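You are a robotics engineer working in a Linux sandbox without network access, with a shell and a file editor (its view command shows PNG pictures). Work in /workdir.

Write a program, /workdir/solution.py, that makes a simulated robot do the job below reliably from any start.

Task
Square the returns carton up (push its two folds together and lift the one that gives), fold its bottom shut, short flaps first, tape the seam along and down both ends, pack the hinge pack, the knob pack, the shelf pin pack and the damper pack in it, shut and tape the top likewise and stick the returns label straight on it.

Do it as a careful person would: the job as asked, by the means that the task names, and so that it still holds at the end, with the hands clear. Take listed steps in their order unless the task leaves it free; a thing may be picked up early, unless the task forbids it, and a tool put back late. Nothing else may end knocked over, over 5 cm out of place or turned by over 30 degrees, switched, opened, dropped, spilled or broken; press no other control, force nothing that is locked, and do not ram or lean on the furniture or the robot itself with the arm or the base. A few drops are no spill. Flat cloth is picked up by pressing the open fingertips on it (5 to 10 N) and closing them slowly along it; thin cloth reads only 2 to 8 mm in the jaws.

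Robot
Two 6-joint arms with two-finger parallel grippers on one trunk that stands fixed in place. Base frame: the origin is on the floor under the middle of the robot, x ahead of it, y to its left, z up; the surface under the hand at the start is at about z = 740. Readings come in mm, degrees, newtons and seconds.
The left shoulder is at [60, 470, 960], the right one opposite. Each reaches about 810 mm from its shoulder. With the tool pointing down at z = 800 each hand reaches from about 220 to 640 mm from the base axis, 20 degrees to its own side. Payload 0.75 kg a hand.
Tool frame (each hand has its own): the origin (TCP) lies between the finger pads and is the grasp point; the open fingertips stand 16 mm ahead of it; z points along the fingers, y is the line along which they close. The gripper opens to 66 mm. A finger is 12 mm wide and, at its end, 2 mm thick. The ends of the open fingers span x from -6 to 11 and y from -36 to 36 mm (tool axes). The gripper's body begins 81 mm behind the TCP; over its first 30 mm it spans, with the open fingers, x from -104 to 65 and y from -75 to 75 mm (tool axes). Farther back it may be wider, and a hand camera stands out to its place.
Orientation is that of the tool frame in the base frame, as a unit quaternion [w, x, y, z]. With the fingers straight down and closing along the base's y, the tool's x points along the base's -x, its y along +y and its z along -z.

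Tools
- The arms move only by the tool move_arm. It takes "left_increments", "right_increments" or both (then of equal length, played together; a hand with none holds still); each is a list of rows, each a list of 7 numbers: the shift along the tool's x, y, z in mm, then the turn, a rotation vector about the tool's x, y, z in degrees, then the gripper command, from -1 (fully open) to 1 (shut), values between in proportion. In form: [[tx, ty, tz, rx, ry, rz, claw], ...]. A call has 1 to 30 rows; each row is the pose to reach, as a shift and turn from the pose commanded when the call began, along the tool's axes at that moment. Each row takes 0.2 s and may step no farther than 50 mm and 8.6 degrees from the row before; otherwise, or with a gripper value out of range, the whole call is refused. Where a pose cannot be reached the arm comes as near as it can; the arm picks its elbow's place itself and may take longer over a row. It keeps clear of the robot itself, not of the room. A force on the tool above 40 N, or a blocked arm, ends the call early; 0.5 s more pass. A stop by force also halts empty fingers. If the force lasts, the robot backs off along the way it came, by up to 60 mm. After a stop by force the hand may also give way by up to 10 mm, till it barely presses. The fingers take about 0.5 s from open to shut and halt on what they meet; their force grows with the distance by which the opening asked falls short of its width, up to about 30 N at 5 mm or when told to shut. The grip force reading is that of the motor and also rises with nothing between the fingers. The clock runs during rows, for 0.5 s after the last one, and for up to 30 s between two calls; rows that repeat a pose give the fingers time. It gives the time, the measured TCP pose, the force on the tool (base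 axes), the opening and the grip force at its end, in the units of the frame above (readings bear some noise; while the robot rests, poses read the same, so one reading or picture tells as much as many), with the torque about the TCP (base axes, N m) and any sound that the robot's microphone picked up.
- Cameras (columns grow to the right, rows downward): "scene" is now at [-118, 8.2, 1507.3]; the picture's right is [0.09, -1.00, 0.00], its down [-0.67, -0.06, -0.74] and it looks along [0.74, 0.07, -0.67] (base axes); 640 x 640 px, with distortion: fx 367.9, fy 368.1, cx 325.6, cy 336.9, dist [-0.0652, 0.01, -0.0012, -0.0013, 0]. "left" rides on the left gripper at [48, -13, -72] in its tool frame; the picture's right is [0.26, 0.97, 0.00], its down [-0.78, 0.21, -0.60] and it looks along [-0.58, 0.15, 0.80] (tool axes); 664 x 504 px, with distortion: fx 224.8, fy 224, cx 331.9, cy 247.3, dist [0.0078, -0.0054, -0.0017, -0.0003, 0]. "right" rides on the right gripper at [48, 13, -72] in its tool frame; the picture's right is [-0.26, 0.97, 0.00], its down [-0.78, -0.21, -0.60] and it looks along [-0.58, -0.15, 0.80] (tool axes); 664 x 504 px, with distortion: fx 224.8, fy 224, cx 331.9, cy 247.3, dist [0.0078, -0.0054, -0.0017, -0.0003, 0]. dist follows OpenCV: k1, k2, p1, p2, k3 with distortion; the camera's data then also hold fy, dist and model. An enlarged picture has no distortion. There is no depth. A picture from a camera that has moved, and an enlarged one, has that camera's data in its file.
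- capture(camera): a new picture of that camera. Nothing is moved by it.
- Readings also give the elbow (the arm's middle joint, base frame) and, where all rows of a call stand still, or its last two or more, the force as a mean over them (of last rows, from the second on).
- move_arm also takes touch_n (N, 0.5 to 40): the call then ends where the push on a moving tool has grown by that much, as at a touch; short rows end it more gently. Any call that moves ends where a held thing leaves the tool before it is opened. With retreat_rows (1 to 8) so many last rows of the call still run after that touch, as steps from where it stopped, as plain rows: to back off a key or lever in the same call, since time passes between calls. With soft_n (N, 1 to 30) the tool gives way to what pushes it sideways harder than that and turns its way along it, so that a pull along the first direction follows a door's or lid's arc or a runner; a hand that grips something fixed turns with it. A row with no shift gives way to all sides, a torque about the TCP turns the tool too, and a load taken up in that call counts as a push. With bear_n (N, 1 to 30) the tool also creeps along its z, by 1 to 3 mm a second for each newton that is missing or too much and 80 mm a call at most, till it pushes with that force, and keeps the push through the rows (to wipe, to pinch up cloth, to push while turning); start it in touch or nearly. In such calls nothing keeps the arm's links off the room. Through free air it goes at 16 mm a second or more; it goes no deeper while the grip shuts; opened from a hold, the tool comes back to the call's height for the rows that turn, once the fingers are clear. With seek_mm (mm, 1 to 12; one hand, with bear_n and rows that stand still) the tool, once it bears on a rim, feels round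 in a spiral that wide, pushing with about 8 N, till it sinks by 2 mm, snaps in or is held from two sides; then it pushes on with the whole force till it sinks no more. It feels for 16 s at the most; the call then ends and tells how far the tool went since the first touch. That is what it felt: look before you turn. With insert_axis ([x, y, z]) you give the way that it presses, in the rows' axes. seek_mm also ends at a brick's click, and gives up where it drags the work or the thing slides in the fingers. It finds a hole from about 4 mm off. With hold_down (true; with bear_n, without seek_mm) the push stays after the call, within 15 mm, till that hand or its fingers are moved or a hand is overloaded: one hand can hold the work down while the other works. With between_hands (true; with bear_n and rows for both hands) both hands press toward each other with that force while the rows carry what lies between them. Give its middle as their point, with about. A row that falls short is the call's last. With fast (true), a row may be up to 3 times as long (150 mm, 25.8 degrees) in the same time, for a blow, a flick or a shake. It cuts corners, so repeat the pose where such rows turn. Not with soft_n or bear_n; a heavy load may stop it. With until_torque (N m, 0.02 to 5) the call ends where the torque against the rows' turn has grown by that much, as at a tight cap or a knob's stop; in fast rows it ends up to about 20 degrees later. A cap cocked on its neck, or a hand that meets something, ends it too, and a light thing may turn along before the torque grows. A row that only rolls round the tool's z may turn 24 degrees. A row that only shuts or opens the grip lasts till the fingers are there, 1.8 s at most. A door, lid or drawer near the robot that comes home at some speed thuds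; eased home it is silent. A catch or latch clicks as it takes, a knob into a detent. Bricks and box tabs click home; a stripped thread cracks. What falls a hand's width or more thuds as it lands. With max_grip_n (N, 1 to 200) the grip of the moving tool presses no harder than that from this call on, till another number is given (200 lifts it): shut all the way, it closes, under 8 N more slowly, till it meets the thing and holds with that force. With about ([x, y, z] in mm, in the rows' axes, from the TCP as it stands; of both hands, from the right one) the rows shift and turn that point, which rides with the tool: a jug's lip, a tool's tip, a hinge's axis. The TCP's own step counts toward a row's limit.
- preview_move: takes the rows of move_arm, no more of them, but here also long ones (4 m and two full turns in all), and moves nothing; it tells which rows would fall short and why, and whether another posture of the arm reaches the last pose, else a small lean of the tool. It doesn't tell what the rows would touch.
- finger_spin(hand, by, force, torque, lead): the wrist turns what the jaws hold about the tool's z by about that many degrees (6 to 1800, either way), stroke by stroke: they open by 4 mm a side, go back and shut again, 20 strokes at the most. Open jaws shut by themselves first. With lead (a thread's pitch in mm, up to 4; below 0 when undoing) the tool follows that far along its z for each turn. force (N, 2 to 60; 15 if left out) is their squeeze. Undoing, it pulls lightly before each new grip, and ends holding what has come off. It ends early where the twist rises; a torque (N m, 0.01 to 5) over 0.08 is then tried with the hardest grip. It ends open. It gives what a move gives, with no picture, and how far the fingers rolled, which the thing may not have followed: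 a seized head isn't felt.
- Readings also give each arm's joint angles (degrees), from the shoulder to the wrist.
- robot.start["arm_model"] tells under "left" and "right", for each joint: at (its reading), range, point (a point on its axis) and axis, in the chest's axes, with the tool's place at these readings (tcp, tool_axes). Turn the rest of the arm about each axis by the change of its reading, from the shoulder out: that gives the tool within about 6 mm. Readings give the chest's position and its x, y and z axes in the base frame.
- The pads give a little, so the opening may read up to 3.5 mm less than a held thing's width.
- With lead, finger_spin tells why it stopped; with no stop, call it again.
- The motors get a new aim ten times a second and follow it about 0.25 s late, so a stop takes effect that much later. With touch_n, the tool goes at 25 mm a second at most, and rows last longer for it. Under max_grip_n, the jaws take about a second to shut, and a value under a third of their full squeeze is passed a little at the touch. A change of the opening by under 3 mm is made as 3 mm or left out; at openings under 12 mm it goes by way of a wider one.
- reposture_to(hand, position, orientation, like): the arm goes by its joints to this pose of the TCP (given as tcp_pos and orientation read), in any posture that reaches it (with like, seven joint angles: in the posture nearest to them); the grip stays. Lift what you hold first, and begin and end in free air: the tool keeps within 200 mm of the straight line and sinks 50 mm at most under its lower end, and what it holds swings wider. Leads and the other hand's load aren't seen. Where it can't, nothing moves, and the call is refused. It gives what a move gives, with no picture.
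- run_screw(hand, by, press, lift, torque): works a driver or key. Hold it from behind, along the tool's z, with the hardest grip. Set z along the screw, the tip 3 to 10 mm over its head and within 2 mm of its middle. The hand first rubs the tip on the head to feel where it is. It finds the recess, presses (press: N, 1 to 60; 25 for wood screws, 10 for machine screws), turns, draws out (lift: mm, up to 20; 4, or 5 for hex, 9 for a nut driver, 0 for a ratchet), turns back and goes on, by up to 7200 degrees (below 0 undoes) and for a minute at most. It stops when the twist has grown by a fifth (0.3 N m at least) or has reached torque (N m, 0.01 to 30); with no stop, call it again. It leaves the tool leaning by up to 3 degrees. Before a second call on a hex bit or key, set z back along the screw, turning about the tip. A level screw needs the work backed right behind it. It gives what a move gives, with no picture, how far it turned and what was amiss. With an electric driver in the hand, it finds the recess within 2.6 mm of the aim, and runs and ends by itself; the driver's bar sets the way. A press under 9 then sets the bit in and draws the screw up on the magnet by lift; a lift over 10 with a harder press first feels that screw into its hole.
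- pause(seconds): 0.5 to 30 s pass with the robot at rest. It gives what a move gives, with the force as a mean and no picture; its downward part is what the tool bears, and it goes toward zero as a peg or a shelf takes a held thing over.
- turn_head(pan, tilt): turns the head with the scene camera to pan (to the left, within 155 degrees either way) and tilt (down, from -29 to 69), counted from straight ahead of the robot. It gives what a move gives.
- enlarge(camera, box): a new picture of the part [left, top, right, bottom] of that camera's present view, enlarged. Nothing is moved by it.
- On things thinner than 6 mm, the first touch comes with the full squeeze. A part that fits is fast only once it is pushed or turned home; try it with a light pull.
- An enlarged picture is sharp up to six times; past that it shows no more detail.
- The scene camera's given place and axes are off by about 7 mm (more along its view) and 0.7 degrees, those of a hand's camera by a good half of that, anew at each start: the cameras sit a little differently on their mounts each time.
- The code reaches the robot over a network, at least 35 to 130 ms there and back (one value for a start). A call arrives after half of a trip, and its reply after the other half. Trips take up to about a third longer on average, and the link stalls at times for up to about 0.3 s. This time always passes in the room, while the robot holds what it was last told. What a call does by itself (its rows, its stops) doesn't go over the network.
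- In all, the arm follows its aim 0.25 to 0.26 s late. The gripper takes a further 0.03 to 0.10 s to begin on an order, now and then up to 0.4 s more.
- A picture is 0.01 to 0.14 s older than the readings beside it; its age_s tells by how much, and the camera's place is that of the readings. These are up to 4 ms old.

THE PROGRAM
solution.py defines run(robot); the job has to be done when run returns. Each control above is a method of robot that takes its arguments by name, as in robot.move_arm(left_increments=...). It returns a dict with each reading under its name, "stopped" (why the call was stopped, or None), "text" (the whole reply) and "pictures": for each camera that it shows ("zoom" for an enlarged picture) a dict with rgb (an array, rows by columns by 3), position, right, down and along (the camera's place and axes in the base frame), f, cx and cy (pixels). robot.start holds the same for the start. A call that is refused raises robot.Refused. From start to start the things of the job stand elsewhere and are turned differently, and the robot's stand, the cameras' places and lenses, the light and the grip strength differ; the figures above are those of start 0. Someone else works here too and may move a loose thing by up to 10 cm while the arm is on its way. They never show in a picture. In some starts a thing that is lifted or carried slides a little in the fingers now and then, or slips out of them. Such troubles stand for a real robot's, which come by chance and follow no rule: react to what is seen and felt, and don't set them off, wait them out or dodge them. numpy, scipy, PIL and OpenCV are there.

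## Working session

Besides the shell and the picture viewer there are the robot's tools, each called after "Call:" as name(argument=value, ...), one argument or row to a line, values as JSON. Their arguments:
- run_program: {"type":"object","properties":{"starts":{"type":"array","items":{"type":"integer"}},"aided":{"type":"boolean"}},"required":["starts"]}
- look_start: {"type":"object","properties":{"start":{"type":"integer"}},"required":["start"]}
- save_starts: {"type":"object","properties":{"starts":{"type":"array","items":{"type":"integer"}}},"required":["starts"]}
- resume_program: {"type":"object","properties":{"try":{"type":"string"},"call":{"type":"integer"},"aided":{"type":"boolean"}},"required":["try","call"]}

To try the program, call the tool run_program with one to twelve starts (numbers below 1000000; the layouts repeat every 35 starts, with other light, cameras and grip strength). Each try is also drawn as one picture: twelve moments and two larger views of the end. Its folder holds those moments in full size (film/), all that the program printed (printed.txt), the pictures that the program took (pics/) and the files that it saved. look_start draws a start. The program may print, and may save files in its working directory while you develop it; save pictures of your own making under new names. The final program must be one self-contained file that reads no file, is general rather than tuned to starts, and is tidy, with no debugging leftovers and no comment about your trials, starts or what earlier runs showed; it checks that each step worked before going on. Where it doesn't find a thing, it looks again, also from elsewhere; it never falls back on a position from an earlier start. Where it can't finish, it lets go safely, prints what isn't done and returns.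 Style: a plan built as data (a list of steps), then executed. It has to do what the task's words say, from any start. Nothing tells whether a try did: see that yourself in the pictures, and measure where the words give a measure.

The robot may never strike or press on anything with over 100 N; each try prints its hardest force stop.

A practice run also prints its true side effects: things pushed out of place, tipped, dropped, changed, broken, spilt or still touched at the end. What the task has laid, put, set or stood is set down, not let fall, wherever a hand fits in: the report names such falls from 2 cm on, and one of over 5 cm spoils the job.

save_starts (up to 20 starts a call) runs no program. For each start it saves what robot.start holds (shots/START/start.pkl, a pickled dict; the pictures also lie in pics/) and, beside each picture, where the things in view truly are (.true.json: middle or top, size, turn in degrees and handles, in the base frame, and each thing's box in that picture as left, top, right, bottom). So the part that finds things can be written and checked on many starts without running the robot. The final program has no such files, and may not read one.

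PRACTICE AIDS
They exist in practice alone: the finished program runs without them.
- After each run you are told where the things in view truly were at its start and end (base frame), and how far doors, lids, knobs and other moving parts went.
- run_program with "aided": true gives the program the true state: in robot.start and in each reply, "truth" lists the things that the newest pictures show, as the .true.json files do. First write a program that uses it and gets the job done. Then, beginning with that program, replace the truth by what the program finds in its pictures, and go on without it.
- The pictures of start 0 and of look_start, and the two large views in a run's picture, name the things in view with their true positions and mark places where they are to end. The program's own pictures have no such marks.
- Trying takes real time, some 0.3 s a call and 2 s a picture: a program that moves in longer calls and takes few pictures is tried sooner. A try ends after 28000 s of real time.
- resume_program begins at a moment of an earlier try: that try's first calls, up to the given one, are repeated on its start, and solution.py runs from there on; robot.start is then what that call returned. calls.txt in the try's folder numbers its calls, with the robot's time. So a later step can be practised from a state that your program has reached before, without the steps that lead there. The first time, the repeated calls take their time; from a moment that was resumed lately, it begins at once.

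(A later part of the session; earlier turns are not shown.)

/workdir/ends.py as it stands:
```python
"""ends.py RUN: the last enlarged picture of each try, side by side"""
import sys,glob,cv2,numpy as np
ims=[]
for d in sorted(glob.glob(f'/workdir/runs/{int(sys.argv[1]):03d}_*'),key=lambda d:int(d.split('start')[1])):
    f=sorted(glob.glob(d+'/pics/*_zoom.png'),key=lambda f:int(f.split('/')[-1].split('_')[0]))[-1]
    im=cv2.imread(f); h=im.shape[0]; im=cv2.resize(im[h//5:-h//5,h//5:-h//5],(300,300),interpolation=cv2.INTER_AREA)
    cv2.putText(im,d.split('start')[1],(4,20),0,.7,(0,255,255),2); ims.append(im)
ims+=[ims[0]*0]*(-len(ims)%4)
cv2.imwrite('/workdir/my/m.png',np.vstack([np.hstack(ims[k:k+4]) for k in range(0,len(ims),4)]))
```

View /workdir/my/m.png

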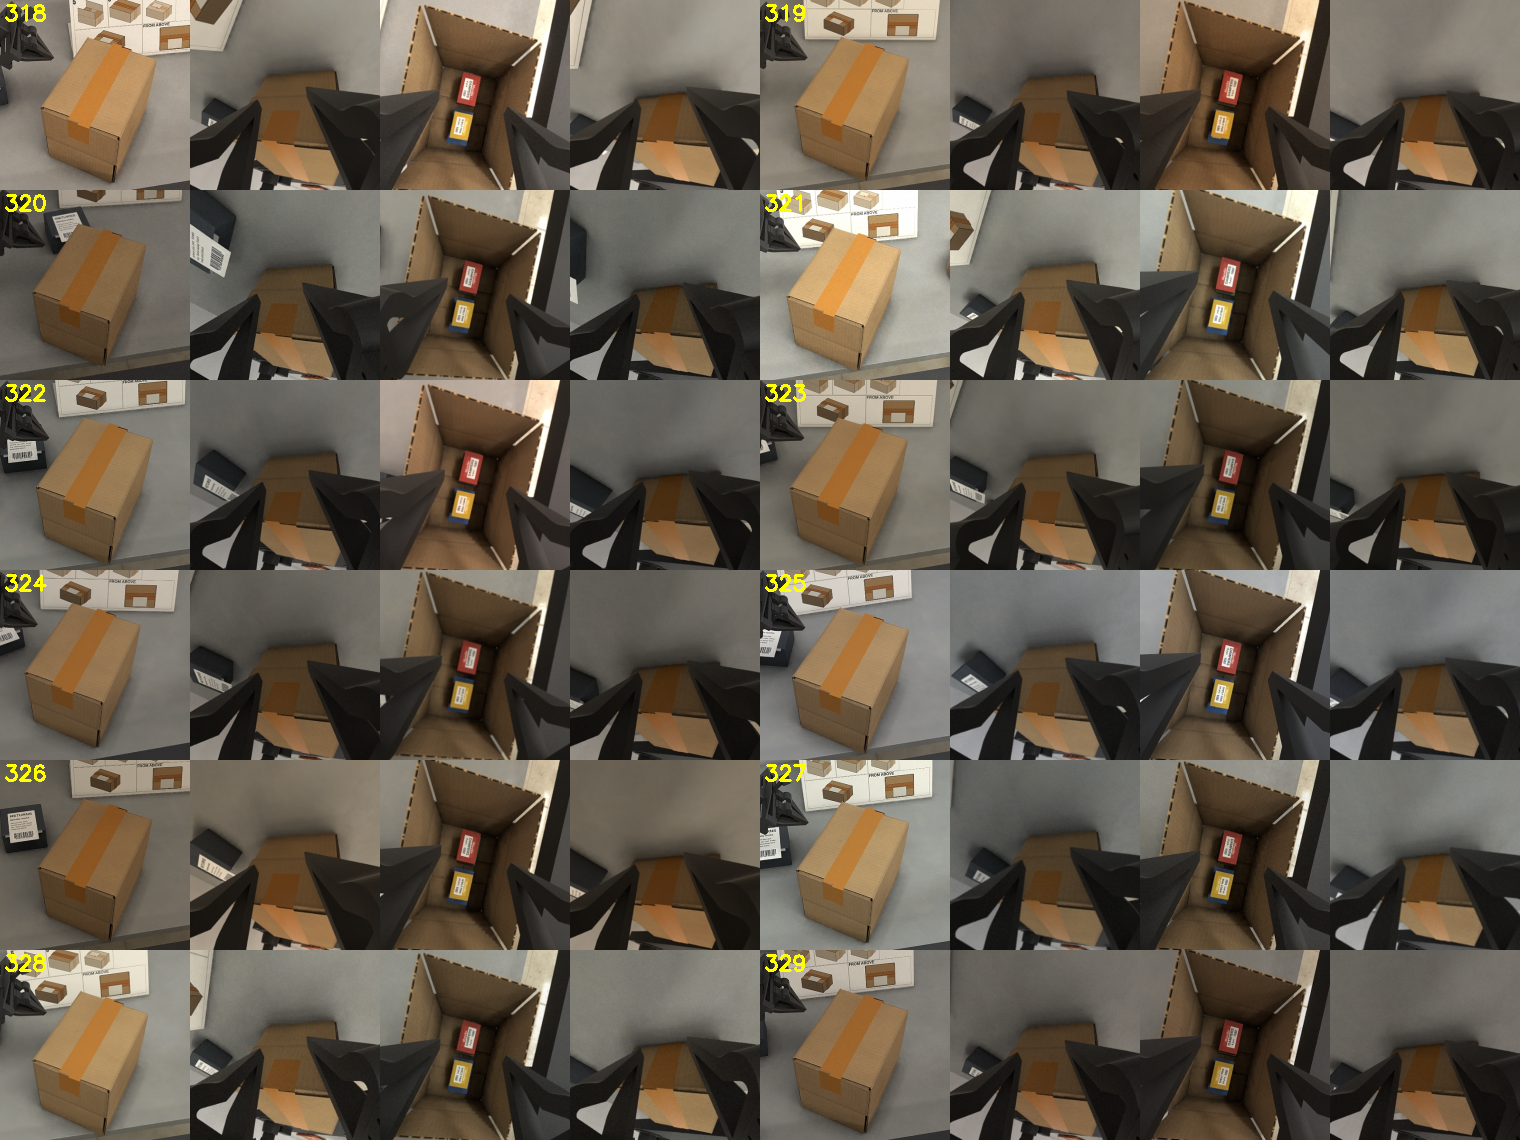

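Call:
run_program(
  starts=[330,331,332,333,335,336,337,339,340,341,342,369],
)

```text
start 330: the program ran to its end; ended at 1216 s after 550 calls; force stops 0; side effects: none; picture: runs/114_start330/film.png
truly, at the start (base frame, mm): returns carton middle [383.0, -265.0, 742.0], turned -78.0 degrees; hinge pack middle [298.0, 24.0, 759.0], turned 43.0 degrees; returns carton inside top [340.0, -274.0, 828.0], turned -78.0 degrees; knob pack middle [320.0, 229.0, 758.0], turned 104.0 degrees; shelf pin pack middle [486.0, -63.0, 755.0], turned -124.0 degrees; damper pack middle [478.0, 41.0, 756.0], turned -57.0 degrees; returns label middle [580.0, 35.0, 815.0], turned -90.0 degrees; returns carton left wall middle [375.0, -230.0, 749.0], turned to 2.0 degrees (shut 90.0, open 0.0); returns carton left bottom flap middle [288.0, -250.0, 749.0], turned to 0.0 degrees (shut 90.0, open 0.0); returns carton front bottom flap middle [291.0, -285.0, 742.0], turned to 0.0 degrees (shut 90.0, open 0.0); returns carton left top flap middle [463.0, -211.0, 749.0], turned to 0.0 degrees (shut 90.0, open 0.0); returns carton front top flap middle [475.0, -244.0, 742.0], turned to 0.0 degrees (shut 90.0, open 0.0); returns carton back wall middle [420.0, -430.0, 752.0], turned to 178.0 degrees (shut 90.0, open 0.0); returns carton back bottom flap middle [328.0, -451.0, 752.0], turned to 0.0 degrees (shut 90.0, open 0.0); returns carton back top flap middle [511.0, -410.0, 752.0], turned to 0.0 degrees (shut 90.0, open 0.0); label feeder middle [606.0, 35.0, 777.0], turned -90.0 degrees
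truly, at the end (base frame, mm): returns carton middle [444.0, -69.0, 792.0], turned -35.0 degrees; returns label middle [423.0, -108.0, 845.0], turned -123.0 degrees; returns carton back top flap middle [374.0, -180.0, 843.0], turned to 90.2 degrees (shut 90.0, open 0.0); returns carton right top flap middle [460.0, -189.0, 839.0], turned to 90.0 degrees (shut 90.0, open 0.0); red tape gun middle [424.0, -674.0, 769.0], turned 10.0 degrees; returns carton back wall middle [350.0, -215.0, 792.0], turned to 92.3 degrees (shut 90.0, open 0.0); returns carton right wall middle [497.0, -212.0, 792.0], turned to 87.7 degrees (shut 90.0, open 0.0)
truly, parts that move: returns carton left wall turns from 90 (shut) to 0 (open) degrees: 2 at the start, 2 to 117.6 on the way, 87.7 at the end; returns carton left bottom flap turns from 90 (shut) to 0 (open) degrees: 0 at the start, 0 to 103.6 on the way, 89.7 at the end; returns carton front bottom flap turns from 90 (shut) to 0 (open) degrees: 0 at the start, -1.1 to 90.3 on the way, 90 at the end; returns carton left top flap turns from 90 (shut) to 0 (open) degrees: 0 at the start, 0 to 104.7 on the way, 90 at the end; returns carton front top flap turns from 90 (shut) to 0 (open) degrees: 0 at the start, 0 to 90.3 on the way, 90.3 at the end; returns carton back wall turns from 90 (shut) to 0 (open) degrees: 178 at the start, 62.4 to 178 on the way, 92.3 at the end; returns carton back bottom flap turns from 90 (shut) to 0 (open) degrees: 0 at the start, -1.4 to 90.3 on the way, 90 at the end; returns carton back top flap turns from 90 (shut) to 0 (open) degrees: 0 at the start, -1.8 to 90.3 on the way, 90.2 at the end
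make room for the carton: the shelf pin pack has been moved
Done.

start 331: the program ran to its end; ended at 1093 s after 491 calls; force stops 0; side effects: none; picture: runs/114_start331/film.png
truly, at the start (base frame, mm): returns carton middle [367.0, -167.0, 742.0], turned -91.0 degrees; hinge pack middle [331.0, 198.0, 759.0], turned -109.0 degrees; returns carton inside top [323.0, -166.0, 828.0], turned -91.0 degrees; knob pack middle [517.0, 273.0, 758.0], turned -74.0 degrees; shelf pin pack middle [397.0, 35.0, 755.0], turned 154.0 degrees; damper pack middle [271.0, 331.0, 756.0], turned -16.0 degrees; returns label middle [582.0, 135.0, 815.0], turned -124.0 degrees; returns carton left wall middle [368.0, -132.0, 749.0], turned to 2.0 degrees (shut 90.0, open 0.0); returns carton left top flap middle [458.0, -133.0, 749.0], turned to 0.0 degrees (shut 90.0, open 0.0); returns carton front top flap middle [461.0, -168.0, 742.0], turned to 0.0 degrees (shut 90.0, open 0.0); returns carton left bottom flap middle [278.0, -130.0, 749.0], turned to 0.0 degrees (shut 90.0, open 0.0); returns carton front bottom flap middle [274.0, -166.0, 742.0], turned to 0.0 degrees (shut 90.0, open 0.0); returns carton back wall middle [365.0, -337.0, 752.0], turned to 178.0 degrees (shut 90.0, open 0.0); returns carton back top flap middle [459.0, -338.0, 752.0], turned to 0.0 degrees (shut 90.0, open 0.0); returns carton back bottom flap middle [271.0, -335.0, 752.0], turned to 0.0 degrees (shut 90.0, open 0.0); label feeder middle [603.0, 121.0, 777.0], turned -124.0 degrees
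truly, at the end (base frame, mm): returns carton middle [450.0, -69.0, 792.0], turned -34.0 degrees; returns label middle [426.0, -108.0, 845.0], turned -123.0 degrees; red tape gun middle [422.0, -576.0, 769.0], turned 10.0 degrees; returns carton back top flap middle [383.0, -181.0, 843.0], turned to 90.1 degrees (shut 90.0, open 0.0); returns carton right top flap middle [469.0, -187.0, 839.0], turned to 90.0 degrees (shut 90.0, open 0.0); returns carton back wall middle [359.0, -217.0, 792.0], turned to 92.3 degrees (shut 90.0, open 0.0); returns carton right wall middle [506.0, -210.0, 792.0], turned to 87.7 degrees (shut 90.0, open 0.0)
truly, parts that move: returns carton left wall turns from 90 (shut) to 0 (open) degrees: 2 at the start, 2 to 119.4 on the way, 87.7 at the end; returns carton left top flap turns from 90 (shut) to 0 (open) degrees: 0 at the start, 0 to 104.8 on the way, 90 at the end; returns carton front top flap turns from 90 (shut) to 0 (open) degrees: 0 at the start, 0 to 90.3 on the way, 90.3 at the end; returns carton left bottom flap turns from 90 (shut) to 0 (open) degrees: 0 at the start, 0 to 105.4 on the way, 89.7 at the end; returns carton front bottom flap turns from 90 (shut) to 0 (open) degrees: 0 at the start, -0.8 to 90.3 on the way, 90 at the end; returns carton back wall turns from 90 (shut) to 0 (open) degrees: 178 at the start, 60.6 to 178 on the way, 92.3 at the end; returns carton back top flap turns from 90 (shut) to 0 (open) degrees: 0 at the start, -2.4 to 90.3 on the way, 90.1 at the end; returns carton back bottom flap turns from 90 (shut) to 0 (open) degrees: 0 at the start, -0.9 to 90.3 on the way, 90 at the end
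Done.

start 332: the program ran to its end; ended at 1245 s after 561 calls; force stops 0; side effects: none; picture: runs/114_start332/film.png
truly, at the start (base frame, mm): returns carton middle [443.0, -255.0, 742.0], turned -86.0 degrees; hinge pack middle [374.0, 34.0, 759.0], turned -102.0 degrees; returns carton inside top [399.0, -259.0, 828.0], turned -86.0 degrees; knob pack middle [332.0, 242.0, 758.0], turned -101.0 degrees; shelf pin pack middle [494.0, -69.0, 755.0], turned -160.0 degrees; damper pack middle [466.0, 185.0, 756.0], turned 137.0 degrees; returns label middle [539.0, 64.0, 815.0], turned -94.0 degrees; returns carton left bottom flap middle [351.0, -227.0, 749.0], turned to 0.0 degrees (shut 90.0, open 0.0); returns carton front bottom flap middle [350.0, -262.0, 742.0], turned to 0.0 degrees (shut 90.0, open 0.0); returns carton left wall middle [441.0, -220.0, 749.0], turned to 2.0 degrees (shut 90.0, open 0.0); returns carton left top flap middle [530.0, -214.0, 749.0], turned to 0.0 degrees (shut 90.0, open 0.0); returns carton back bottom flap middle [362.0, -432.0, 752.0], turned to 0.0 degrees (shut 90.0, open 0.0); returns carton front top flap middle [537.0, -248.0, 742.0], turned to 0.0 degrees (shut 90.0, open 0.0); returns carton back wall middle [456.0, -425.0, 752.0], turned to 178.0 degrees (shut 90.0, open 0.0); returns carton back top flap middle [550.0, -418.0, 752.0], turned to 0.0 degrees (shut 90.0, open 0.0); label feeder middle [565.0, 63.0, 777.0], turned -94.0 degrees
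truly, at the end (base frame, mm): returns carton middle [436.0, -61.0, 792.0], turned -34.0 degrees; returns label middle [414.0, -100.0, 845.0], turned -123.0 degrees; red tape gun middle [421.0, -627.0, 769.0], turned 10.0 degrees; returns carton back top flap middle [368.0, -173.0, 843.0], turned to 90.1 degrees (shut 90.0, open 0.0); returns carton right top flap middle [454.0, -181.0, 839.0], turned to 90.0 degrees (shut 90.0, open 0.0); returns carton back wall middle [343.0, -208.0, 792.0], turned to 92.2 degrees (shut 90.0, open 0.0); returns carton right wall middle [490.0, -204.0, 792.0], turned to 87.8 degrees (shut 90.0, open 0.0)
truly, parts that move: returns carton left bottom flap turns from 90 (shut) to 0 (open) degrees: 0 at the start, -0.2 to 104.7 on the way, 89.7 at the end; returns carton front bottom flap turns from 90 (shut) to 0 (open) degrees: 0 at the start, -0.5 to 90.3 on the way, 90 at the end; returns carton left wall turns from 90 (shut) to 0 (open) degrees: 2 at the start, 2 to 120.5 on the way, 87.8 at the end; returns carton left top flap turns from 90 (shut) to 0 (open) degrees: 0 at the start, 0 to 104.4 on the way, 90 at the end; returns carton back bottom flap turns from 90 (shut) to 0 (open) degrees: 0 at the start, -0.4 to 90.3 on the way, 90 at the end; returns carton front top flap turns from 90 (shut) to 0 (open) degrees: 0 at the start, 0 to 90.3 on the way, 90.3 at the end; returns carton back wall turns from 90 (shut) to 0 (open) degrees: 178 at the start, 59.5 to 178 on the way, 92.2 at the end; returns carton back top flap turns from 90 (shut) to 0 (open) degrees: 0 at the start, -1.6 to 90.3 on the way, 90.1 at the end
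make room for the carton: a move ended early (stopped in row 14 (right hand): the held thing left the tool; the commanded pose is now the measured one)
pack the knob pack: a move ended early (stopped in row 5 (left hand): the held thing left the tool; the commanded pose is now the measured one)
Done.

start 333: the program ran to its end; ended at 1242 s after 550 calls; force stops 0; side effects: none; picture: runs/114_start333/film.png
truly, at the start (base frame, mm): returns carton middle [381.0, -175.0, 742.0], turned -83.0 degrees; hinge pack middle [309.0, 39.0, 759.0], turned -56.0 degrees; returns carton inside top [336.0, -180.0, 828.0], turned -83.0 degrees; knob pack middle [304.0, 246.0, 758.0], turned 48.0 degrees; shelf pin pack middle [565.0, -82.0, 755.0], turned -104.0 degrees; damper pack middle [450.0, 114.0, 756.0], turned -118.0 degrees; returns label middle [572.0, 127.0, 815.0], turned -122.0 degrees; returns carton left wall middle [376.0, -140.0, 749.0], turned to 2.0 degrees (shut 90.0, open 0.0); returns carton left bottom flap middle [287.0, -151.0, 749.0], turned to 0.0 degrees (shut 90.0, open 0.0); returns carton front bottom flap middle [288.0, -186.0, 742.0], turned to 0.0 degrees (shut 90.0, open 0.0); returns carton back wall middle [401.0, -343.0, 752.0], turned to 178.0 degrees (shut 90.0, open 0.0); label feeder middle [594.0, 114.0, 777.0], turned -122.0 degrees; returns carton left top flap middle [466.0, -129.0, 749.0], turned to 0.0 degrees (shut 90.0, open 0.0); returns carton front top flap middle [474.0, -163.0, 742.0], turned to 0.0 degrees (shut 90.0, open 0.0); returns carton back bottom flap middle [308.0, -355.0, 752.0], turned to 0.0 degrees (shut 90.0, open 0.0); returns carton back top flap middle [495.0, -332.0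, 752.0], turned to 0.0 degrees (shut 90.0, open 0.0)
truly, at the end (base frame, mm): returns carton middle [444.0, -67.0, 792.0], turned -34.0 degrees; returns label middle [420.0, -108.0, 845.0], turned -124.0 degrees; red tape gun middle [425.0, -626.0, 769.0], turned 10.0 degrees; returns carton back top flap middle [376.0, -178.0, 843.0], turned to 90.1 degrees (shut 90.0, open 0.0); returns carton right top flap middle [462.0, -186.0, 839.0], turned to 90.0 degrees (shut 90.0, open 0.0); returns carton back wall middle [352.0, -214.0, 792.0], turned to 92.3 degrees (shut 90.0, open 0.0); returns carton right wall middle [499.0, -209.0, 792.0], turned to 87.7 degrees (shut 90.0, open 0.0)
truly, parts that move: returns carton left wall turns from 90 (shut) to 0 (open) degrees: 2 at the start, 2 to 118 on the way, 87.7 at the end; returns carton left bottom flap turns from 90 (shut) to 0 (open) degrees: 0 at the start, 0 to 105.7 on the way, 89.7 at the end; returns carton front bottom flap turns from 90 (shut) to 0 (open) degrees: 0 at the start, -0.9 to 90.3 on the way, 90 at the end; returns carton back wall turns from 90 (shut) to 0 (open) degrees: 178 at the start, 62 to 178 on the way, 92.3 at the end; returns carton left top flap turns from 90 (shut) to 0 (open) degrees: 0 at the start, 0 to 104.4 on the way, 90 at the end; returns carton front top flap turns from 90 (shut) to 0 (open) degrees: 0 at the start, 0 to 90.3 on the way, 90.3 at the end; returns carton back bottom flap turns from 90 (shut) to 0 (open) degrees: 0 at the start, -0.8 to 90.3 on the way, 90 at the end; returns carton back top flap turns from 90 (shut) to 0 (open) degrees: 0 at the start, -2 to 90.3 on the way, 90.1 at the end
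make room for the carton: the hinge pack has been moved
Done.

start 335: the program ran to its end; ended at 1176 s after 523 calls; force stops 0; side effects: none; picture: runs/114_start335/film.png
truly, at the start (base frame, mm): returns carton middle [371.0, -180.0, 742.0], turned -76.0 degrees; hinge pack middle [352.0, 13.0, 759.0], turned 86.0 degrees; returns carton inside top [327.0, -191.0, 828.0], turned -76.0 degrees; knob pack middle [385.0, 140.0, 758.0], turned -179.0 degrees; shelf pin pack middle [465.0, 53.0, 755.0], turned -97.0 degrees; damper pack middle [517.0, 197.0, 756.0], turned 100.0 degrees; returns label middle [614.0, 41.0, 815.0], turned -119.0 degrees; returns carton left wall middle [362.0, -146.0, 749.0], turned to 2.0 degrees (shut 90.0, open 0.0); returns carton left bottom flap middle [275.0, -167.0, 749.0], turned to 0.0 degrees (shut 90.0, open 0.0); returns carton front bottom flap middle [279.0, -202.0, 742.0], turned to 0.0 degrees (shut 90.0, open 0.0); returns carton left top flap middle [449.0, -124.0, 749.0], turned to 0.0 degrees (shut 90.0, open 0.0); returns carton front top flap middle [462.0, -157.0, 742.0], turned to 0.0 degrees (shut 90.0, open 0.0); returns carton back wall middle [412.0, -345.0, 752.0], turned to 178.0 degrees (shut 90.0, open 0.0); returns carton back bottom flap middle [321.0, -367.0, 752.0], turned to 0.0 degrees (shut 90.0, open 0.0); returns carton back top flap middle [503.0, -322.0, 752.0], turned to 0.0 degrees (shut 90.0, open 0.0); label feeder middle [636.0, 28.0, 777.0], turned -119.0 degrees
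truly, at the end (base frame, mm): returns carton middle [444.0, -68.0, 792.0], turned -35.0 degrees; returns label middle [424.0, -105.0, 845.0], turned -124.0 degrees; returns carton back top flap middle [375.0, -179.0, 843.0], turned to 90.2 degrees (shut 90.0, open 0.0); returns carton right top flap middle [461.0, -187.0, 839.0], turned to 90.0 degrees (shut 90.0, open 0.0); returns carton back wall middle [351.0, -215.0, 792.0], turned to 92.2 degrees (shut 90.0, open 0.0); red tape gun middle [472.0, -675.0, 769.0], turned 10.0 degrees; returns carton right wall middle [498.0, -211.0, 792.0], turned to 87.8 degrees (shut 90.0, open 0.0)
truly, parts that move: returns carton left wall turns from 90 (shut) to 0 (open) degrees: 2 at the start, 2 to 118.5 on the way, 87.8 at the end; returns carton left bottom flap turns from 90 (shut) to 0 (open) degrees: 0 at the start, 0 to 103.5 on the way, 89.7 at the end; returns carton front bottom flap turns from 90 (shut) to 0 (open) degrees: 0 at the start, -0.8 to 90.3 on the way, 90 at the end; returns carton left top flap turns from 90 (shut) to 0 (open) degrees: 0 at the start, 0 to 104.9 on the way, 90 at the end; returns carton front top flap turns from 90 (shut) to 0 (open) degrees: 0 at the start, 0 to 90.3 on the way, 90.3 at the end; returns carton back wall turns from 90 (shut) to 0 (open) degrees: 178 at the start, 61.5 to 178 on the way, 92.2 at the end; returns carton back bottom flap turns from 90 (shut) to 0 (open) degrees: 0 at the start, -0.8 to 90.3 on the way, 90 at the end; returns carton back top flap turns from 90 (shut) to 0 (open) degrees: 0 at the start, -2.5 to 90.3 on the way, 90.2 at the end
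Done.

start 336: the program ran to its end; ended at 1252 s after 579 calls; force stops 0; side effects: none; picture: runs/114_start336/film.png
truly, at the start (base frame, mm): returns carton middle [486.0, -243.0, 742.0], turned -83.0 degrees; hinge pack middle [342.0, 124.0, 759.0], turned 56.0 degrees; returns carton inside top [442.0, -249.0, 828.0], turned -83.0 degrees; knob pack middle [416.0, 272.0, 758.0], turned -34.0 degrees; shelf pin pack middle [391.0, -52.0, 755.0], turned -128.0 degrees; damper pack middle [479.0, 49.0, 756.0], turned -91.0 degrees; returns label middle [563.0, 122.0, 815.0], turned -91.0 degrees; returns carton left bottom flap middle [392.0, -220.0, 749.0], turned to 0.0 degrees (shut 90.0, open 0.0); returns carton front bottom flap middle [393.0, -256.0, 742.0], turned to 0.0 degrees (shut 90.0, open 0.0); returns carton left wall middle [481.0, -209.0, 749.0], turned to 2.0 degrees (shut 90.0, open 0.0); returns carton back bottom flap middle [415.0, -424.0, 752.0], turned to 0.0 degrees (shut 90.0, open 0.0); label feeder middle [589.0, 121.0, 777.0], turned -91.0 degrees; returns carton back wall middle [508.0, -412.0, 752.0], turned to 178.0 degrees (shut 90.0, open 0.0); returns carton left top flap middle [571.0, -197.0, 749.0], turned to 0.0 degrees (shut 90.0, open 0.0); returns carton front top flap middle [579.0, -231.0, 742.0], turned to 0.0 degrees (shut 90.0, open 0.0); returns carton back top flap middle [601.0, -400.0, 752.0], turned to 0.0 degrees (shut 90.0, open 0.0)
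truly, at the end (base frame, mm): returns carton middle [441.0, -66.0, 792.0], turned -34.0 degrees; returns label middle [420.0, -105.0, 845.0], turned -123.0 degrees; returns carton back top flap middle [373.0, -177.0, 843.0], turned to 90.2 degrees (shut 90.0, open 0.0); red tape gun middle [470.0, -627.0, 769.0], turned 10.0 degrees; returns carton right top flap middle [459.0, -185.0, 839.0], turned to 90.0 degrees (shut 90.0, open 0.0); returns carton back wall middle [349.0, -213.0, 792.0], turned to 92.3 degrees (shut 90.0, open 0.0); returns carton right wall middle [496.0, -208.0, 792.0], turned to 87.7 degrees (shut 90.0, open 0.0)
truly, parts that move: returns carton left bottom flap turns from 90 (shut) to 0 (open) degrees: 0 at the start, 0 to 103.7 on the way, 89.7 at the end; returns carton front bottom flap turns from 90 (shut) to 0 (open) degrees: 0 at the start, -0.8 to 90.3 on the way, 90 at the end; returns carton left wall turns from 90 (shut) to 0 (open) degrees: 2 at the start, 2 to 118.4 on the way, 87.7 at the end; returns carton back bottom flap turns from 90 (shut) to 0 (open) degrees: 0 at the start, -0.9 to 90.3 on the way, 90 at the end; returns carton back wall turns from 90 (shut) to 0 (open) degrees: 178 at the start, 61.6 to 178 on the way, 92.3 at the end; returns carton left top flap turns from 90 (shut) to 0 (open) degrees: 0 at the start, 0 to 103.9 on the way, 90 at the end; returns carton front top flap turns from 90 (shut) to 0 (open) degrees: 0 at the start, 0 to 90.3 on the way, 90.3 at the end; returns carton back top flap turns from 90 (shut) to 0 (open) degrees: 0 at the start, -1.9 to 90.3 on the way, 90.2 at the end
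pack the hinge pack: the fingers have missed the hinge pack
Done.

start 337: the program ran to its end; ended at 1262 s after 545 calls; force stops 0; side effects: none; picture: runs/114_start337/film.png
truly, at the start (base frame, mm): returns carton middle [346.0, -146.0, 742.0], turned -84.0 degrees; hinge pack middle [348.0, 95.0, 759.0], turned 26.0 degrees; returns carton inside top [302.0, -151.0, 828.0], turned -84.0 degrees; knob pack middle [345.0, 240.0, 758.0], turned 84.0 degrees; shelf pin pack middle [521.0, 0.0, 755.0], turned 69.0 degrees; damper pack middle [465.0, 197.0, 756.0], turned 36.0 degrees; returns label middle [636.0, 156.0, 815.0], turned -126.0 degrees; returns carton left wall middle [343.0, -111.0, 749.0], turned to 2.0 degrees (shut 90.0, open 0.0); returns carton left bottom flap middle [253.0, -121.0, 749.0], turned to 0.0 degrees (shut 90.0, open 0.0); returns carton front bottom flap middle [253.0, -156.0, 742.0], turned to 0.0 degrees (shut 90.0, open 0.0); returns carton left top flap middle [432.0, -102.0, 749.0], turned to 0.0 degrees (shut 90.0, open 0.0); returns carton front top flap middle [439.0, -137.0, 742.0], turned to 0.0 degrees (shut 90.0, open 0.0); returns carton back wall middle [363.0, -315.0, 752.0], turned to 178.0 degrees (shut 90.0, open 0.0); returns carton back bottom flap middle [270.0, -325.0, 752.0], turned to 0.0 degrees (shut 90.0, open 0.0); returns carton back top flap middle [457.0, -306.0, 752.0], turned to 0.0 degrees (shut 90.0, open 0.0); label feeder middle [657.0, 140.0, 777.0], turned -126.0 degrees
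truly, at the end (base frame, mm): returns carton middle [443.0, -68.0, 792.0], turned -35.0 degrees; returns label middle [419.0, -109.0, 845.0], turned -124.0 degrees; red tape gun middle [468.0, -577.0, 769.0], turned 10.0 degrees; returns carton back top flap middle [374.0, -179.0, 843.0], turned to 90.1 degrees (shut 90.0, open 0.0); returns carton right top flap middle [460.0, -187.0, 839.0], turned to 90.0 degrees (shut 90.0, open 0.0); returns carton back wall middle [350.0, -215.0, 792.0], turned to 92.3 degrees (shut 90.0, open 0.0); returns carton right wall middle [497.0, -211.0, 792.0], turned to 87.7 degrees (shut 90.0, open 0.0)
truly, parts that move: returns carton left wall turns from 90 (shut) to 0 (open) degrees: 2 at the start, 2 to 117.4 on the way, 87.7 at the end; returns carton left bottom flap turns from 90 (shut) to 0 (open) degrees: 0 at the start, 0 to 104.6 on the way, 89.7 at the end; returns carton front bottom flap turns from 90 (shut) to 0 (open) degrees: 0 at the start, -0.4 to 90.3 on the way, 90 at the end; returns carton left top flap turns from 90 (shut) to 0 (open) degrees: 0 at the start, 0 to 104.6 on the way, 90 at the end; returns carton front top flap turns from 90 (shut) to 0 (open) degrees: 0 at the start, 0 to 90.3 on the way, 90.3 at the end; returns carton back wall turns from 90 (shut) to 0 (open) degrees: 178 at the start, 62.6 to 178 on the way, 92.3 at the end; returns carton back bottom flap turns from 90 (shut) to 0 (open) degrees: 0 at the start, -0.3 to 90.3 on the way, 90 at the end; returns carton back top flap turns from 90 (shut) to 0 (open) degrees: 0 at the start, -1.8 to 90.3 on the way, 90.1 at the end
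square the carton up: a move ended early (stopped in row 17 (right hand): the arm was blocked (hand on something outside); the commanded pose is now the measured one)
Done.

start 339: the program ran to its end; ended at 1207 s after 542 calls; force stops 0; side effects: none; picture: runs/114_start339/film.png
truly, at the start (base frame, mm): returns carton middle [358.0, -131.0, 742.0], turned -85.0 degrees; hinge pack middle [489.0, 161.0, 759.0], turned 171.0 degrees; returns carton inside top [313.0, -135.0, 828.0], turned -85.0 degrees; knob pack middle [352.0, 173.0, 758.0], turned 129.0 degrees; shelf pin pack middle [400.0, 43.0, 755.0], turned -95.0 degrees; damper pack middle [505.0, 301.0, 756.0], turned 153.0 degrees; returns label middle [622.0, 116.0, 815.0], turned -116.0 degrees; returns carton left wall middle [355.0, -96.0, 749.0], turned to 2.0 degrees (shut 90.0, open 0.0); returns carton left bottom flap middle [265.0, -104.0, 749.0], turned to 0.0 degrees (shut 90.0, open 0.0); returns carton front bottom flap middle [264.0, -139.0, 742.0], turned to 0.0 degrees (shut 90.0, open 0.0); returns carton left top flap middle [444.0, -89.0, 749.0], turned to 0.0 degrees (shut 90.0, open 0.0); returns carton front top flap middle [451.0, -123.0, 742.0], turned to 0.0 degrees (shut 90.0, open 0.0); returns carton back wall middle [372.0, -301.0, 752.0], turned to 178.0 degrees (shut 90.0, open 0.0); returns carton back bottom flap middle [278.0, -308.0, 752.0], turned to 0.0 degrees (shut 90.0, open 0.0); label feeder middle [645.0, 104.0, 777.0], turned -116.0 degrees; returns carton back top flap middle [465.0, -293.0, 752.0], turned to 0.0 degrees (shut 90.0, open 0.0)
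truly, at the end (base frame, mm): returns carton middle [445.0, -69.0, 792.0], turned -35.0 degrees; returns label middle [422.0, -107.0, 845.0], turned -124.0 degrees; red tape gun middle [469.0, -576.0, 769.0], turned 10.0 degrees; returns carton back top flap middle [376.0, -180.0, 843.0], turned to 90.1 degrees (shut 90.0, open 0.0); returns carton right top flap middle [462.0, -188.0, 839.0], turned to 90.0 degrees (shut 90.0, open 0.0); returns carton back wall middle [352.0, -215.0, 792.0], turned to 92.3 degrees (shut 90.0, open 0.0); returns carton right wall middle [498.0, -211.0, 792.0], turned to 87.7 degrees (shut 90.0, open 0.0)
truly, parts that move: returns carton left wall turns from 90 (shut) to 0 (open) degrees: 2 at the start, 2 to 116.7 on the way, 87.7 at the end; returns carton left bottom flap turns from 90 (shut) to 0 (open) degrees: 0 at the start, 0 to 103.5 on the way, 89.7 at the end; returns carton front bottom flap turns from 90 (shut) to 0 (open) degrees: 0 at the start, -1.5 to 90.3 on the way, 90 at the end; returns carton left top flap turns from 90 (shut) to 0 (open) degrees: 0 at the start, -0.9 to 104.6 on the way, 90 at the end; returns carton front top flap turns from 90 (shut) to 0 (open) degrees: 0 at the start, 0 to 90.3 on the way, 90.3 at the end; returns carton back wall turns from 90 (shut) to 0 (open) degrees: 178 at the start, 63.3 to 178 on the way, 92.3 at the end; returns carton back bottom flap turns from 90 (shut) to 0 (open) degrees: 0 at the start, -1.3 to 90.3 on the way, 90 at the end; returns carton back top flap turns from 90 (shut) to 0 (open) degrees: 0 at the start, -1.8 to 90.3 on the way, 90.1 at the end
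pack the knob pack: the fingers have missed the knob pack
pack the knob pack: the fingers have missed the knob pack
Done.

start 340: the program ran to its end; ended at 1250 s after 571 calls; force stops 0; side effects: none; picture: runs/114_start340/film.png
truly, at the start (base frame, mm): returns carton middle [321.0, -170.0, 742.0], turned -75.0 degrees; hinge pack middle [276.0, 35.0, 759.0], turned -70.0 degrees; returns carton inside top [278.0, -181.0, 828.0], turned -75.0 degrees; knob pack middle [312.0, 173.0, 758.0], turned -3.0 degrees; shelf pin pack middle [429.0, 71.0, 755.0], turned -174.0 degrees; damper pack middle [462.0, 157.0, 756.0], turned -100.0 degrees; returns label middle [565.0, 138.0, 815.0], turned -103.0 degrees; returns carton left wall middle [312.0, -136.0, 749.0], turned to 2.0 degrees (shut 90.0, open 0.0); returns carton left top flap middle [399.0, -112.0, 749.0], turned to 0.0 degrees (shut 90.0, open 0.0); returns carton front top flap middle [412.0, -145.0, 742.0], turned to 0.0 degrees (shut 90.0, open 0.0); returns carton back wall middle [366.0, -334.0, 752.0], turned to 178.0 degrees (shut 90.0, open 0.0); label feeder middle [590.0, 132.0, 777.0], turned -103.0 degrees; returns carton back top flap middle [456.0, -309.0, 752.0], turned to 0.0 degrees (shut 90.0, open 0.0); returns carton left bottom flap middle [225.0, -159.0, 749.0], turned to 0.0 degrees (shut 90.0, open 0.0); returns carton front bottom flap middle [230.0, -194.0, 742.0], turned to 0.0 degrees (shut 90.0, open 0.0); returns carton back bottom flap middle [275.0, -358.0, 752.0], turned to 0.0 degrees (shut 90.0, open 0.0)
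truly, at the end (base frame, mm): returns carton middle [439.0, -67.0, 792.0], turned -34.0 degrees; returns label middle [417.0, -109.0, 845.0], turned -124.0 degrees; red tape gun middle [419.0, -626.0, 769.0], turned 10.0 degrees; returns carton back top flap middle [372.0, -179.0, 843.0], turned to 90.2 degrees (shut 90.0, open 0.0); returns carton right top flap middle [459.0, -186.0, 839.0], turned to 90.0 degrees (shut 90.0, open 0.0); returns carton back wall middle [349.0, -215.0, 792.0], turned to 92.3 degrees (shut 90.0, open 0.0); returns carton right wall middle [495.0, -209.0, 792.0], turned to 87.7 degrees (shut 90.0, open 0.0)
truly, parts that move: returns carton left wall turns from 90 (shut) to 0 (open) degrees: 2 at the start, 2 to 118.4 on the way, 87.7 at the end; returns carton left top flap turns from 90 (shut) to 0 (open) degrees: 0 at the start, 0 to 104.6 on the way, 90 at the end; returns carton front top flap turns from 90 (shut) to 0 (open) degrees: 0 at the start, 0 to 90.3 on the way, 90.3 at the end; returns carton back wall turns from 90 (shut) to 0 (open) degrees: 178 at the start, 61.6 to 178 on the way, 92.3 at the end; returns carton back top flap turns from 90 (shut) to 0 (open) degrees: 0 at the start, -1.8 to 90.3 on the way, 90.2 at the end; returns carton left bottom flap turns from 90 (shut) to 0 (open) degrees: 0 at the start, 0 to 103.6 on the way, 89.7 at the end; returns carton front bottom flap turns from 90 (shut) to 0 (open) degrees: 0 at the start, -0.6 to 90.3 on the way, 90 at the end; returns carton back bottom flap turns from 90 (shut) to 0 (open) degrees: 0 at the start, -0.9 to 90.3 on the way, 90 at the end
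tape the bottom: a move ended early (stopped in row 10 (right hand): the held thing left the tool; the commanded pose is now the measured one)
tape the bottom: a move ended early (stopped in row 6 (right hand): the held thing left the tool; the commanded pose is now the measured one)
Done.

start 341: the program ran to its end; ended at 1202 s after 553 calls; force stops 0; side effects: none; picture: runs/114_start341/film.png
truly, at the start (base frame, mm): returns carton middle [389.0, -148.0, 742.0], turned -78.0 degrees; hinge pack middle [260.0, 86.0, 759.0], turned -161.0 degrees; returns carton inside top [345.0, -157.0, 828.0], turned -78.0 degrees; knob pack middle [254.0, 245.0, 758.0], turned 4.0 degrees; shelf pin pack middle [380.0, 37.0, 755.0], turned 119.0 degrees; damper pack middle [364.0, 250.0, 756.0], turned 9.0 degrees; returns label middle [556.0, 18.0, 815.0], turned -76.0 degrees; returns carton left wall middle [382.0, -114.0, 749.0], turned to 2.0 degrees (shut 90.0, open 0.0); returns carton left bottom flap middle [293.0, -132.0, 749.0], turned to 0.0 degrees (shut 90.0, open 0.0); returns carton front bottom flap middle [297.0, -167.0, 742.0], turned to 0.0 degrees (shut 90.0, open 0.0); returns carton back wall middle [423.0, -314.0, 752.0], turned to 178.0 degrees (shut 90.0, open 0.0); returns carton left top flap middle [470.0, -96.0, 749.0], turned to 0.0 degrees (shut 90.0, open 0.0); returns carton front top flap middle [481.0, -129.0, 742.0], turned to 0.0 degrees (shut 90.0, open 0.0); returns carton back bottom flap middle [331.0, -333.0, 752.0], turned to 0.0 degrees (shut 90.0, open 0.0); returns carton back top flap middle [515.0, -296.0, 752.0], turned to 0.0 degrees (shut 90.0, open 0.0); label feeder middle [581.0,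 24.0, 777.0], turned -76.0 degrees
truly, at the end (base frame, mm): returns carton middle [444.0, -113.0, 792.0], turned -36.0 degrees; returns label middle [372.0, -219.0, 845.0], turned -126.0 degrees; returns carton back top flap middle [372.0, -222.0, 843.0], turned to 90.2 degrees (shut 90.0, open 0.0); returns carton right top flap middle [458.0, -233.0, 839.0], turned to 89.9 degrees (shut 90.0, open 0.0); red tape gun middle [370.0, -624.0, 769.0], turned 10.0 degrees; returns carton back wall middle [346.0, -257.0, 792.0], turned to 92.3 degrees (shut 90.0, open 0.0); returns carton right wall middle [493.0, -257.0, 792.0], turned to 87.7 degrees (shut 90.0, open 0.0); returns carton front top flap middle [418.0, -148.0, 843.0], turned to 90.2 degrees (shut 90.0, open 0.0); returns carton left top flap middle [333.0, -137.0, 839.0], turned to 89.9 degrees (shut 90.0, open 0.0)
truly, parts that move: returns carton left wall turns from 90 (shut) to 0 (open) degrees: 2 at the start, 2 to 118.1 on the way, 87.7 at the end; returns carton left bottom flap turns from 90 (shut) to 0 (open) degrees: 0 at the start, 0 to 103.2 on the way, 89.7 at the end; returns carton front bottom flap turns from 90 (shut) to 0 (open) degrees: 0 at the start, -1.2 to 90.3 on the way, 90 at the end; returns carton back wall turns from 90 (shut) to 0 (open) degrees: 178 at the start, 61.9 to 178 on the way, 92.3 at the end; returns carton left top flap turns from 90 (shut) to 0 (open) degrees: 0 at the start, 0 to 104.2 on the way, 89.9 at the end; returns carton front top flap turns from 90 (shut) to 0 (open) degrees: 0 at the start, 0 to 90.3 on the way, 90.2 at the end; returns carton back bottom flap turns from 90 (shut) to 0 (open) degrees: 0 at the start, -1.5 to 90.3 on the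 way, 90 at the end; returns carton back top flap turns from 90 (shut) to 0 (open) degrees: 0 at the start, -2 to 90.3 on the way, 90.2 at the end
make room for the carton: the shelf pin pack has been moved
make room for the carton: a move ended early (stopped in row 6 (left hand): the held thing left the tool; the commanded pose is now the measured one)
Done.

start 342: the program ran to its end; ended at 1238 s after 549 calls; force stops 0; side effects: none; picture: runs/114_start342/film.png
truly, at the start (base frame, mm): returns carton middle [450.0, -165.0, 742.0], turned -90.0 degrees; hinge pack middle [341.0, 58.0, 759.0], turned 10.0 degrees; returns carton inside top [405.0, -165.0, 828.0], turned -90.0 degrees; knob pack middle [365.0, 248.0, 758.0], turned 156.0 degrees; shelf pin pack middle [478.0, 8.0, 755.0], turned 34.0 degrees; damper pack middle [466.0, 160.0, 756.0], turned 163.0 degrees; returns label middle [595.0, 80.0, 815.0], turned -90.0 degrees; returns carton left bottom flap middle [360.0, -130.0, 749.0], turned to 0.0 degrees (shut 90.0, open 0.0); returns carton front bottom flap middle [356.0, -165.0, 742.0], turned to 0.0 degrees (shut 90.0, open 0.0); returns carton left wall middle [450.0, -130.0, 749.0], turned to 2.0 degrees (shut 90.0, open 0.0); returns carton back bottom flap middle [356.0, -335.0, 752.0], turned to 0.0 degrees (shut 90.0, open 0.0); returns carton left top flap middle [540.0, -130.0, 749.0], turned to 0.0 degrees (shut 90.0, open 0.0); returns carton back wall middle [450.0, -335.0, 752.0], turned to 178.0 degrees (shut 90.0, open 0.0); returns carton front top flap middle [544.0, -165.0, 742.0], turned to 0.0 degrees (shut 90.0, open 0.0); returns carton back top flap middle [544.0, -335.0, 752.0],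 turned to 0.0 degrees (shut 90.0, open 0.0); label feeder middle [621.0, 80.0, 777.0], turned -90.0 degrees
truly, at the end (base frame, mm): returns carton middle [444.0, -66.0, 792.0], turned -34.0 degrees; returns label middle [421.0, -104.0, 845.0], turned -124.0 degrees; returns carton back top flap middle [376.0, -177.0, 843.0], turned to 90.1 degrees (shut 90.0, open 0.0); red tape gun middle [478.0, -629.0, 769.0], turned 10.0 degrees; returns carton right top flap middle [462.0, -185.0, 839.0], turned to 90.0 degrees (shut 90.0, open 0.0); returns carton back wall middle [352.0, -213.0, 792.0], turned to 92.3 degrees (shut 90.0, open 0.0); returns carton right wall middle [499.0, -208.0, 792.0], turned to 87.7 degrees (shut 90.0, open 0.0)
truly, parts that move: returns carton left bottom flap turns from 90 (shut) to 0 (open) degrees: 0 at the start, 0 to 103.6 on the way, 89.7 at the end; returns carton front bottom flap turns from 90 (shut) to 0 (open) degrees: 0 at the start, -1.1 to 90.3 on the way, 90 at the end; returns carton left wall turns from 90 (shut) to 0 (open) degrees: 2 at the start, 2 to 118.4 on the way, 87.7 at the end; returns carton back bottom flap turns from 90 (shut) to 0 (open) degrees: 0 at the start, -0.8 to 90.3 on the way, 90 at the end; returns carton left top flap turns from 90 (shut) to 0 (open) degrees: 0 at the start, 0 to 104.3 on the way, 90 at the end; returns carton back wall turns from 90 (shut) to 0 (open) degrees: 178 at the start, 61.6 to 178 on the way, 92.3 at the end; returns carton front top flap turns from 90 (shut) to 0 (open) degrees: 0 at the start, 0 to 90.3 on the way, 90.3 at the end; returns carton back top flap turns from 90 (shut) to 0 (open) degrees: 0 at the start, -1.1 to 90.3 on the way, 90.1 at the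 end
tape the top: a move ended early (stopped in row 8 (right hand): the held thing left the tool; the commanded pose is now the measured one)
Done.

start 369: the program ran to its end; ended at 1216 s after 528 calls; force stops 0; side effects: none; picture: runs/114_start369/film.png
truly, at the start (base frame, mm): returns carton middle [382.0, -173.0, 742.0], turned -90.0 degrees; hinge pack middle [307.0, 34.0, 759.0], turned -55.0 degrees; returns carton inside top [337.0, -173.0, 828.0], turned -90.0 degrees; knob pack middle [241.0, 256.0, 758.0], turned 154.0 degrees; shelf pin pack middle [231.0, 162.0, 755.0], turned 65.0 degrees; damper pack middle [399.0, 33.0, 756.0], turned -100.0 degrees; returns label middle [495.0, 80.0, 815.0], turned -90.0 degrees; returns carton left bottom flap middle [292.0, -138.0, 749.0], turned to 0.0 degrees (shut 90.0, open 0.0); returns carton left wall middle [382.0, -138.0, 749.0], turned to 2.0 degrees (shut 90.0, open 0.0); returns carton front bottom flap middle [288.0, -173.0, 742.0], turned to 0.0 degrees (shut 90.0, open 0.0); label feeder middle [521.0, 80.0, 777.0], turned -90.0 degrees; returns carton left top flap middle [471.0, -137.0, 749.0], turned to 0.0 degrees (shut 90.0, open 0.0); returns carton front top flap middle [476.0, -172.0, 742.0], turned to 0.0 degrees (shut 90.0, open 0.0); returns carton back bottom flap middle [289.0, -343.0, 752.0], turned to 0.0 degrees (shut 90.0, open 0.0); returns carton back wall middle [383.0, -343.0, 752.0], turned to 178.0 degrees (shut 90.0, open 0.0); returns carton back top flap middle [477.0, -342.0, 752.0], turned to 0.0 degrees (shut 90.0, open 0.0)
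truly, at the end (base frame, mm): returns carton middle [420.0, -68.0, 792.0], turned -35.0 degrees; returns label middle [397.0, -107.0, 845.0], turned -124.0 degrees; red tape gun middle [371.0, -628.0, 769.0], turned 10.0 degrees; returns carton back top flap middle [351.0, -178.0, 843.0], turned to 90.2 degrees (shut 90.0, open 0.0); returns carton right top flap middle [437.0, -187.0, 839.0], turned to 90.0 degrees (shut 90.0, open 0.0); returns carton back wall middle [326.0, -214.0, 792.0], turned to 92.3 degrees (shut 90.0, open 0.0); returns carton right wall middle [473.0, -211.0, 792.0], turned to 87.7 degrees (shut 90.0, open 0.0)
truly, parts that move: returns carton left bottom flap turns from 90 (shut) to 0 (open) degrees: 0 at the start, 0 to 103.5 on the way, 89.7 at the end; returns carton left wall turns from 90 (shut) to 0 (open) degrees: 2 at the start, 2 to 118.8 on the way, 87.7 at the end; returns carton front bottom flap turns from 90 (shut) to 0 (open) degrees: 0 at the start, -1.5 to 90.3 on the way, 90 at the end; returns carton left top flap turns from 90 (shut) to 0 (open) degrees: 0 at the start, 0 to 104.5 on the way, 90 at the end; returns carton front top flap turns from 90 (shut) to 0 (open) degrees: 0 at the start, -0.1 to 90.3 on the way, 90.3 at the end; returns carton back bottom flap turns from 90 (shut) to 0 (open) degrees: 0 at the start, -1.5 to 90.3 on the way, 90 at the end; returns carton back wall turns from 90 (shut) to 0 (open) degrees: 178 at the start, 61.2 to 178 on the way, 92.3 at the end; returns carton back top flap turns from 90 (shut) to 0 (open) degrees: 0 at the start, -1.9 to 90.3 on the way, 90.2 at the end
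Done.
```

```bash
cd /workdir && cmp solution.py old/solution_114.py && echo same && python3 ends.py 114 && cp my/m.png my/ends114.png && python3 hidden.py 114 && cp my/m.png my/hidden114.png && wc -l solution.py
```

```text
same
2151 solution.py
```

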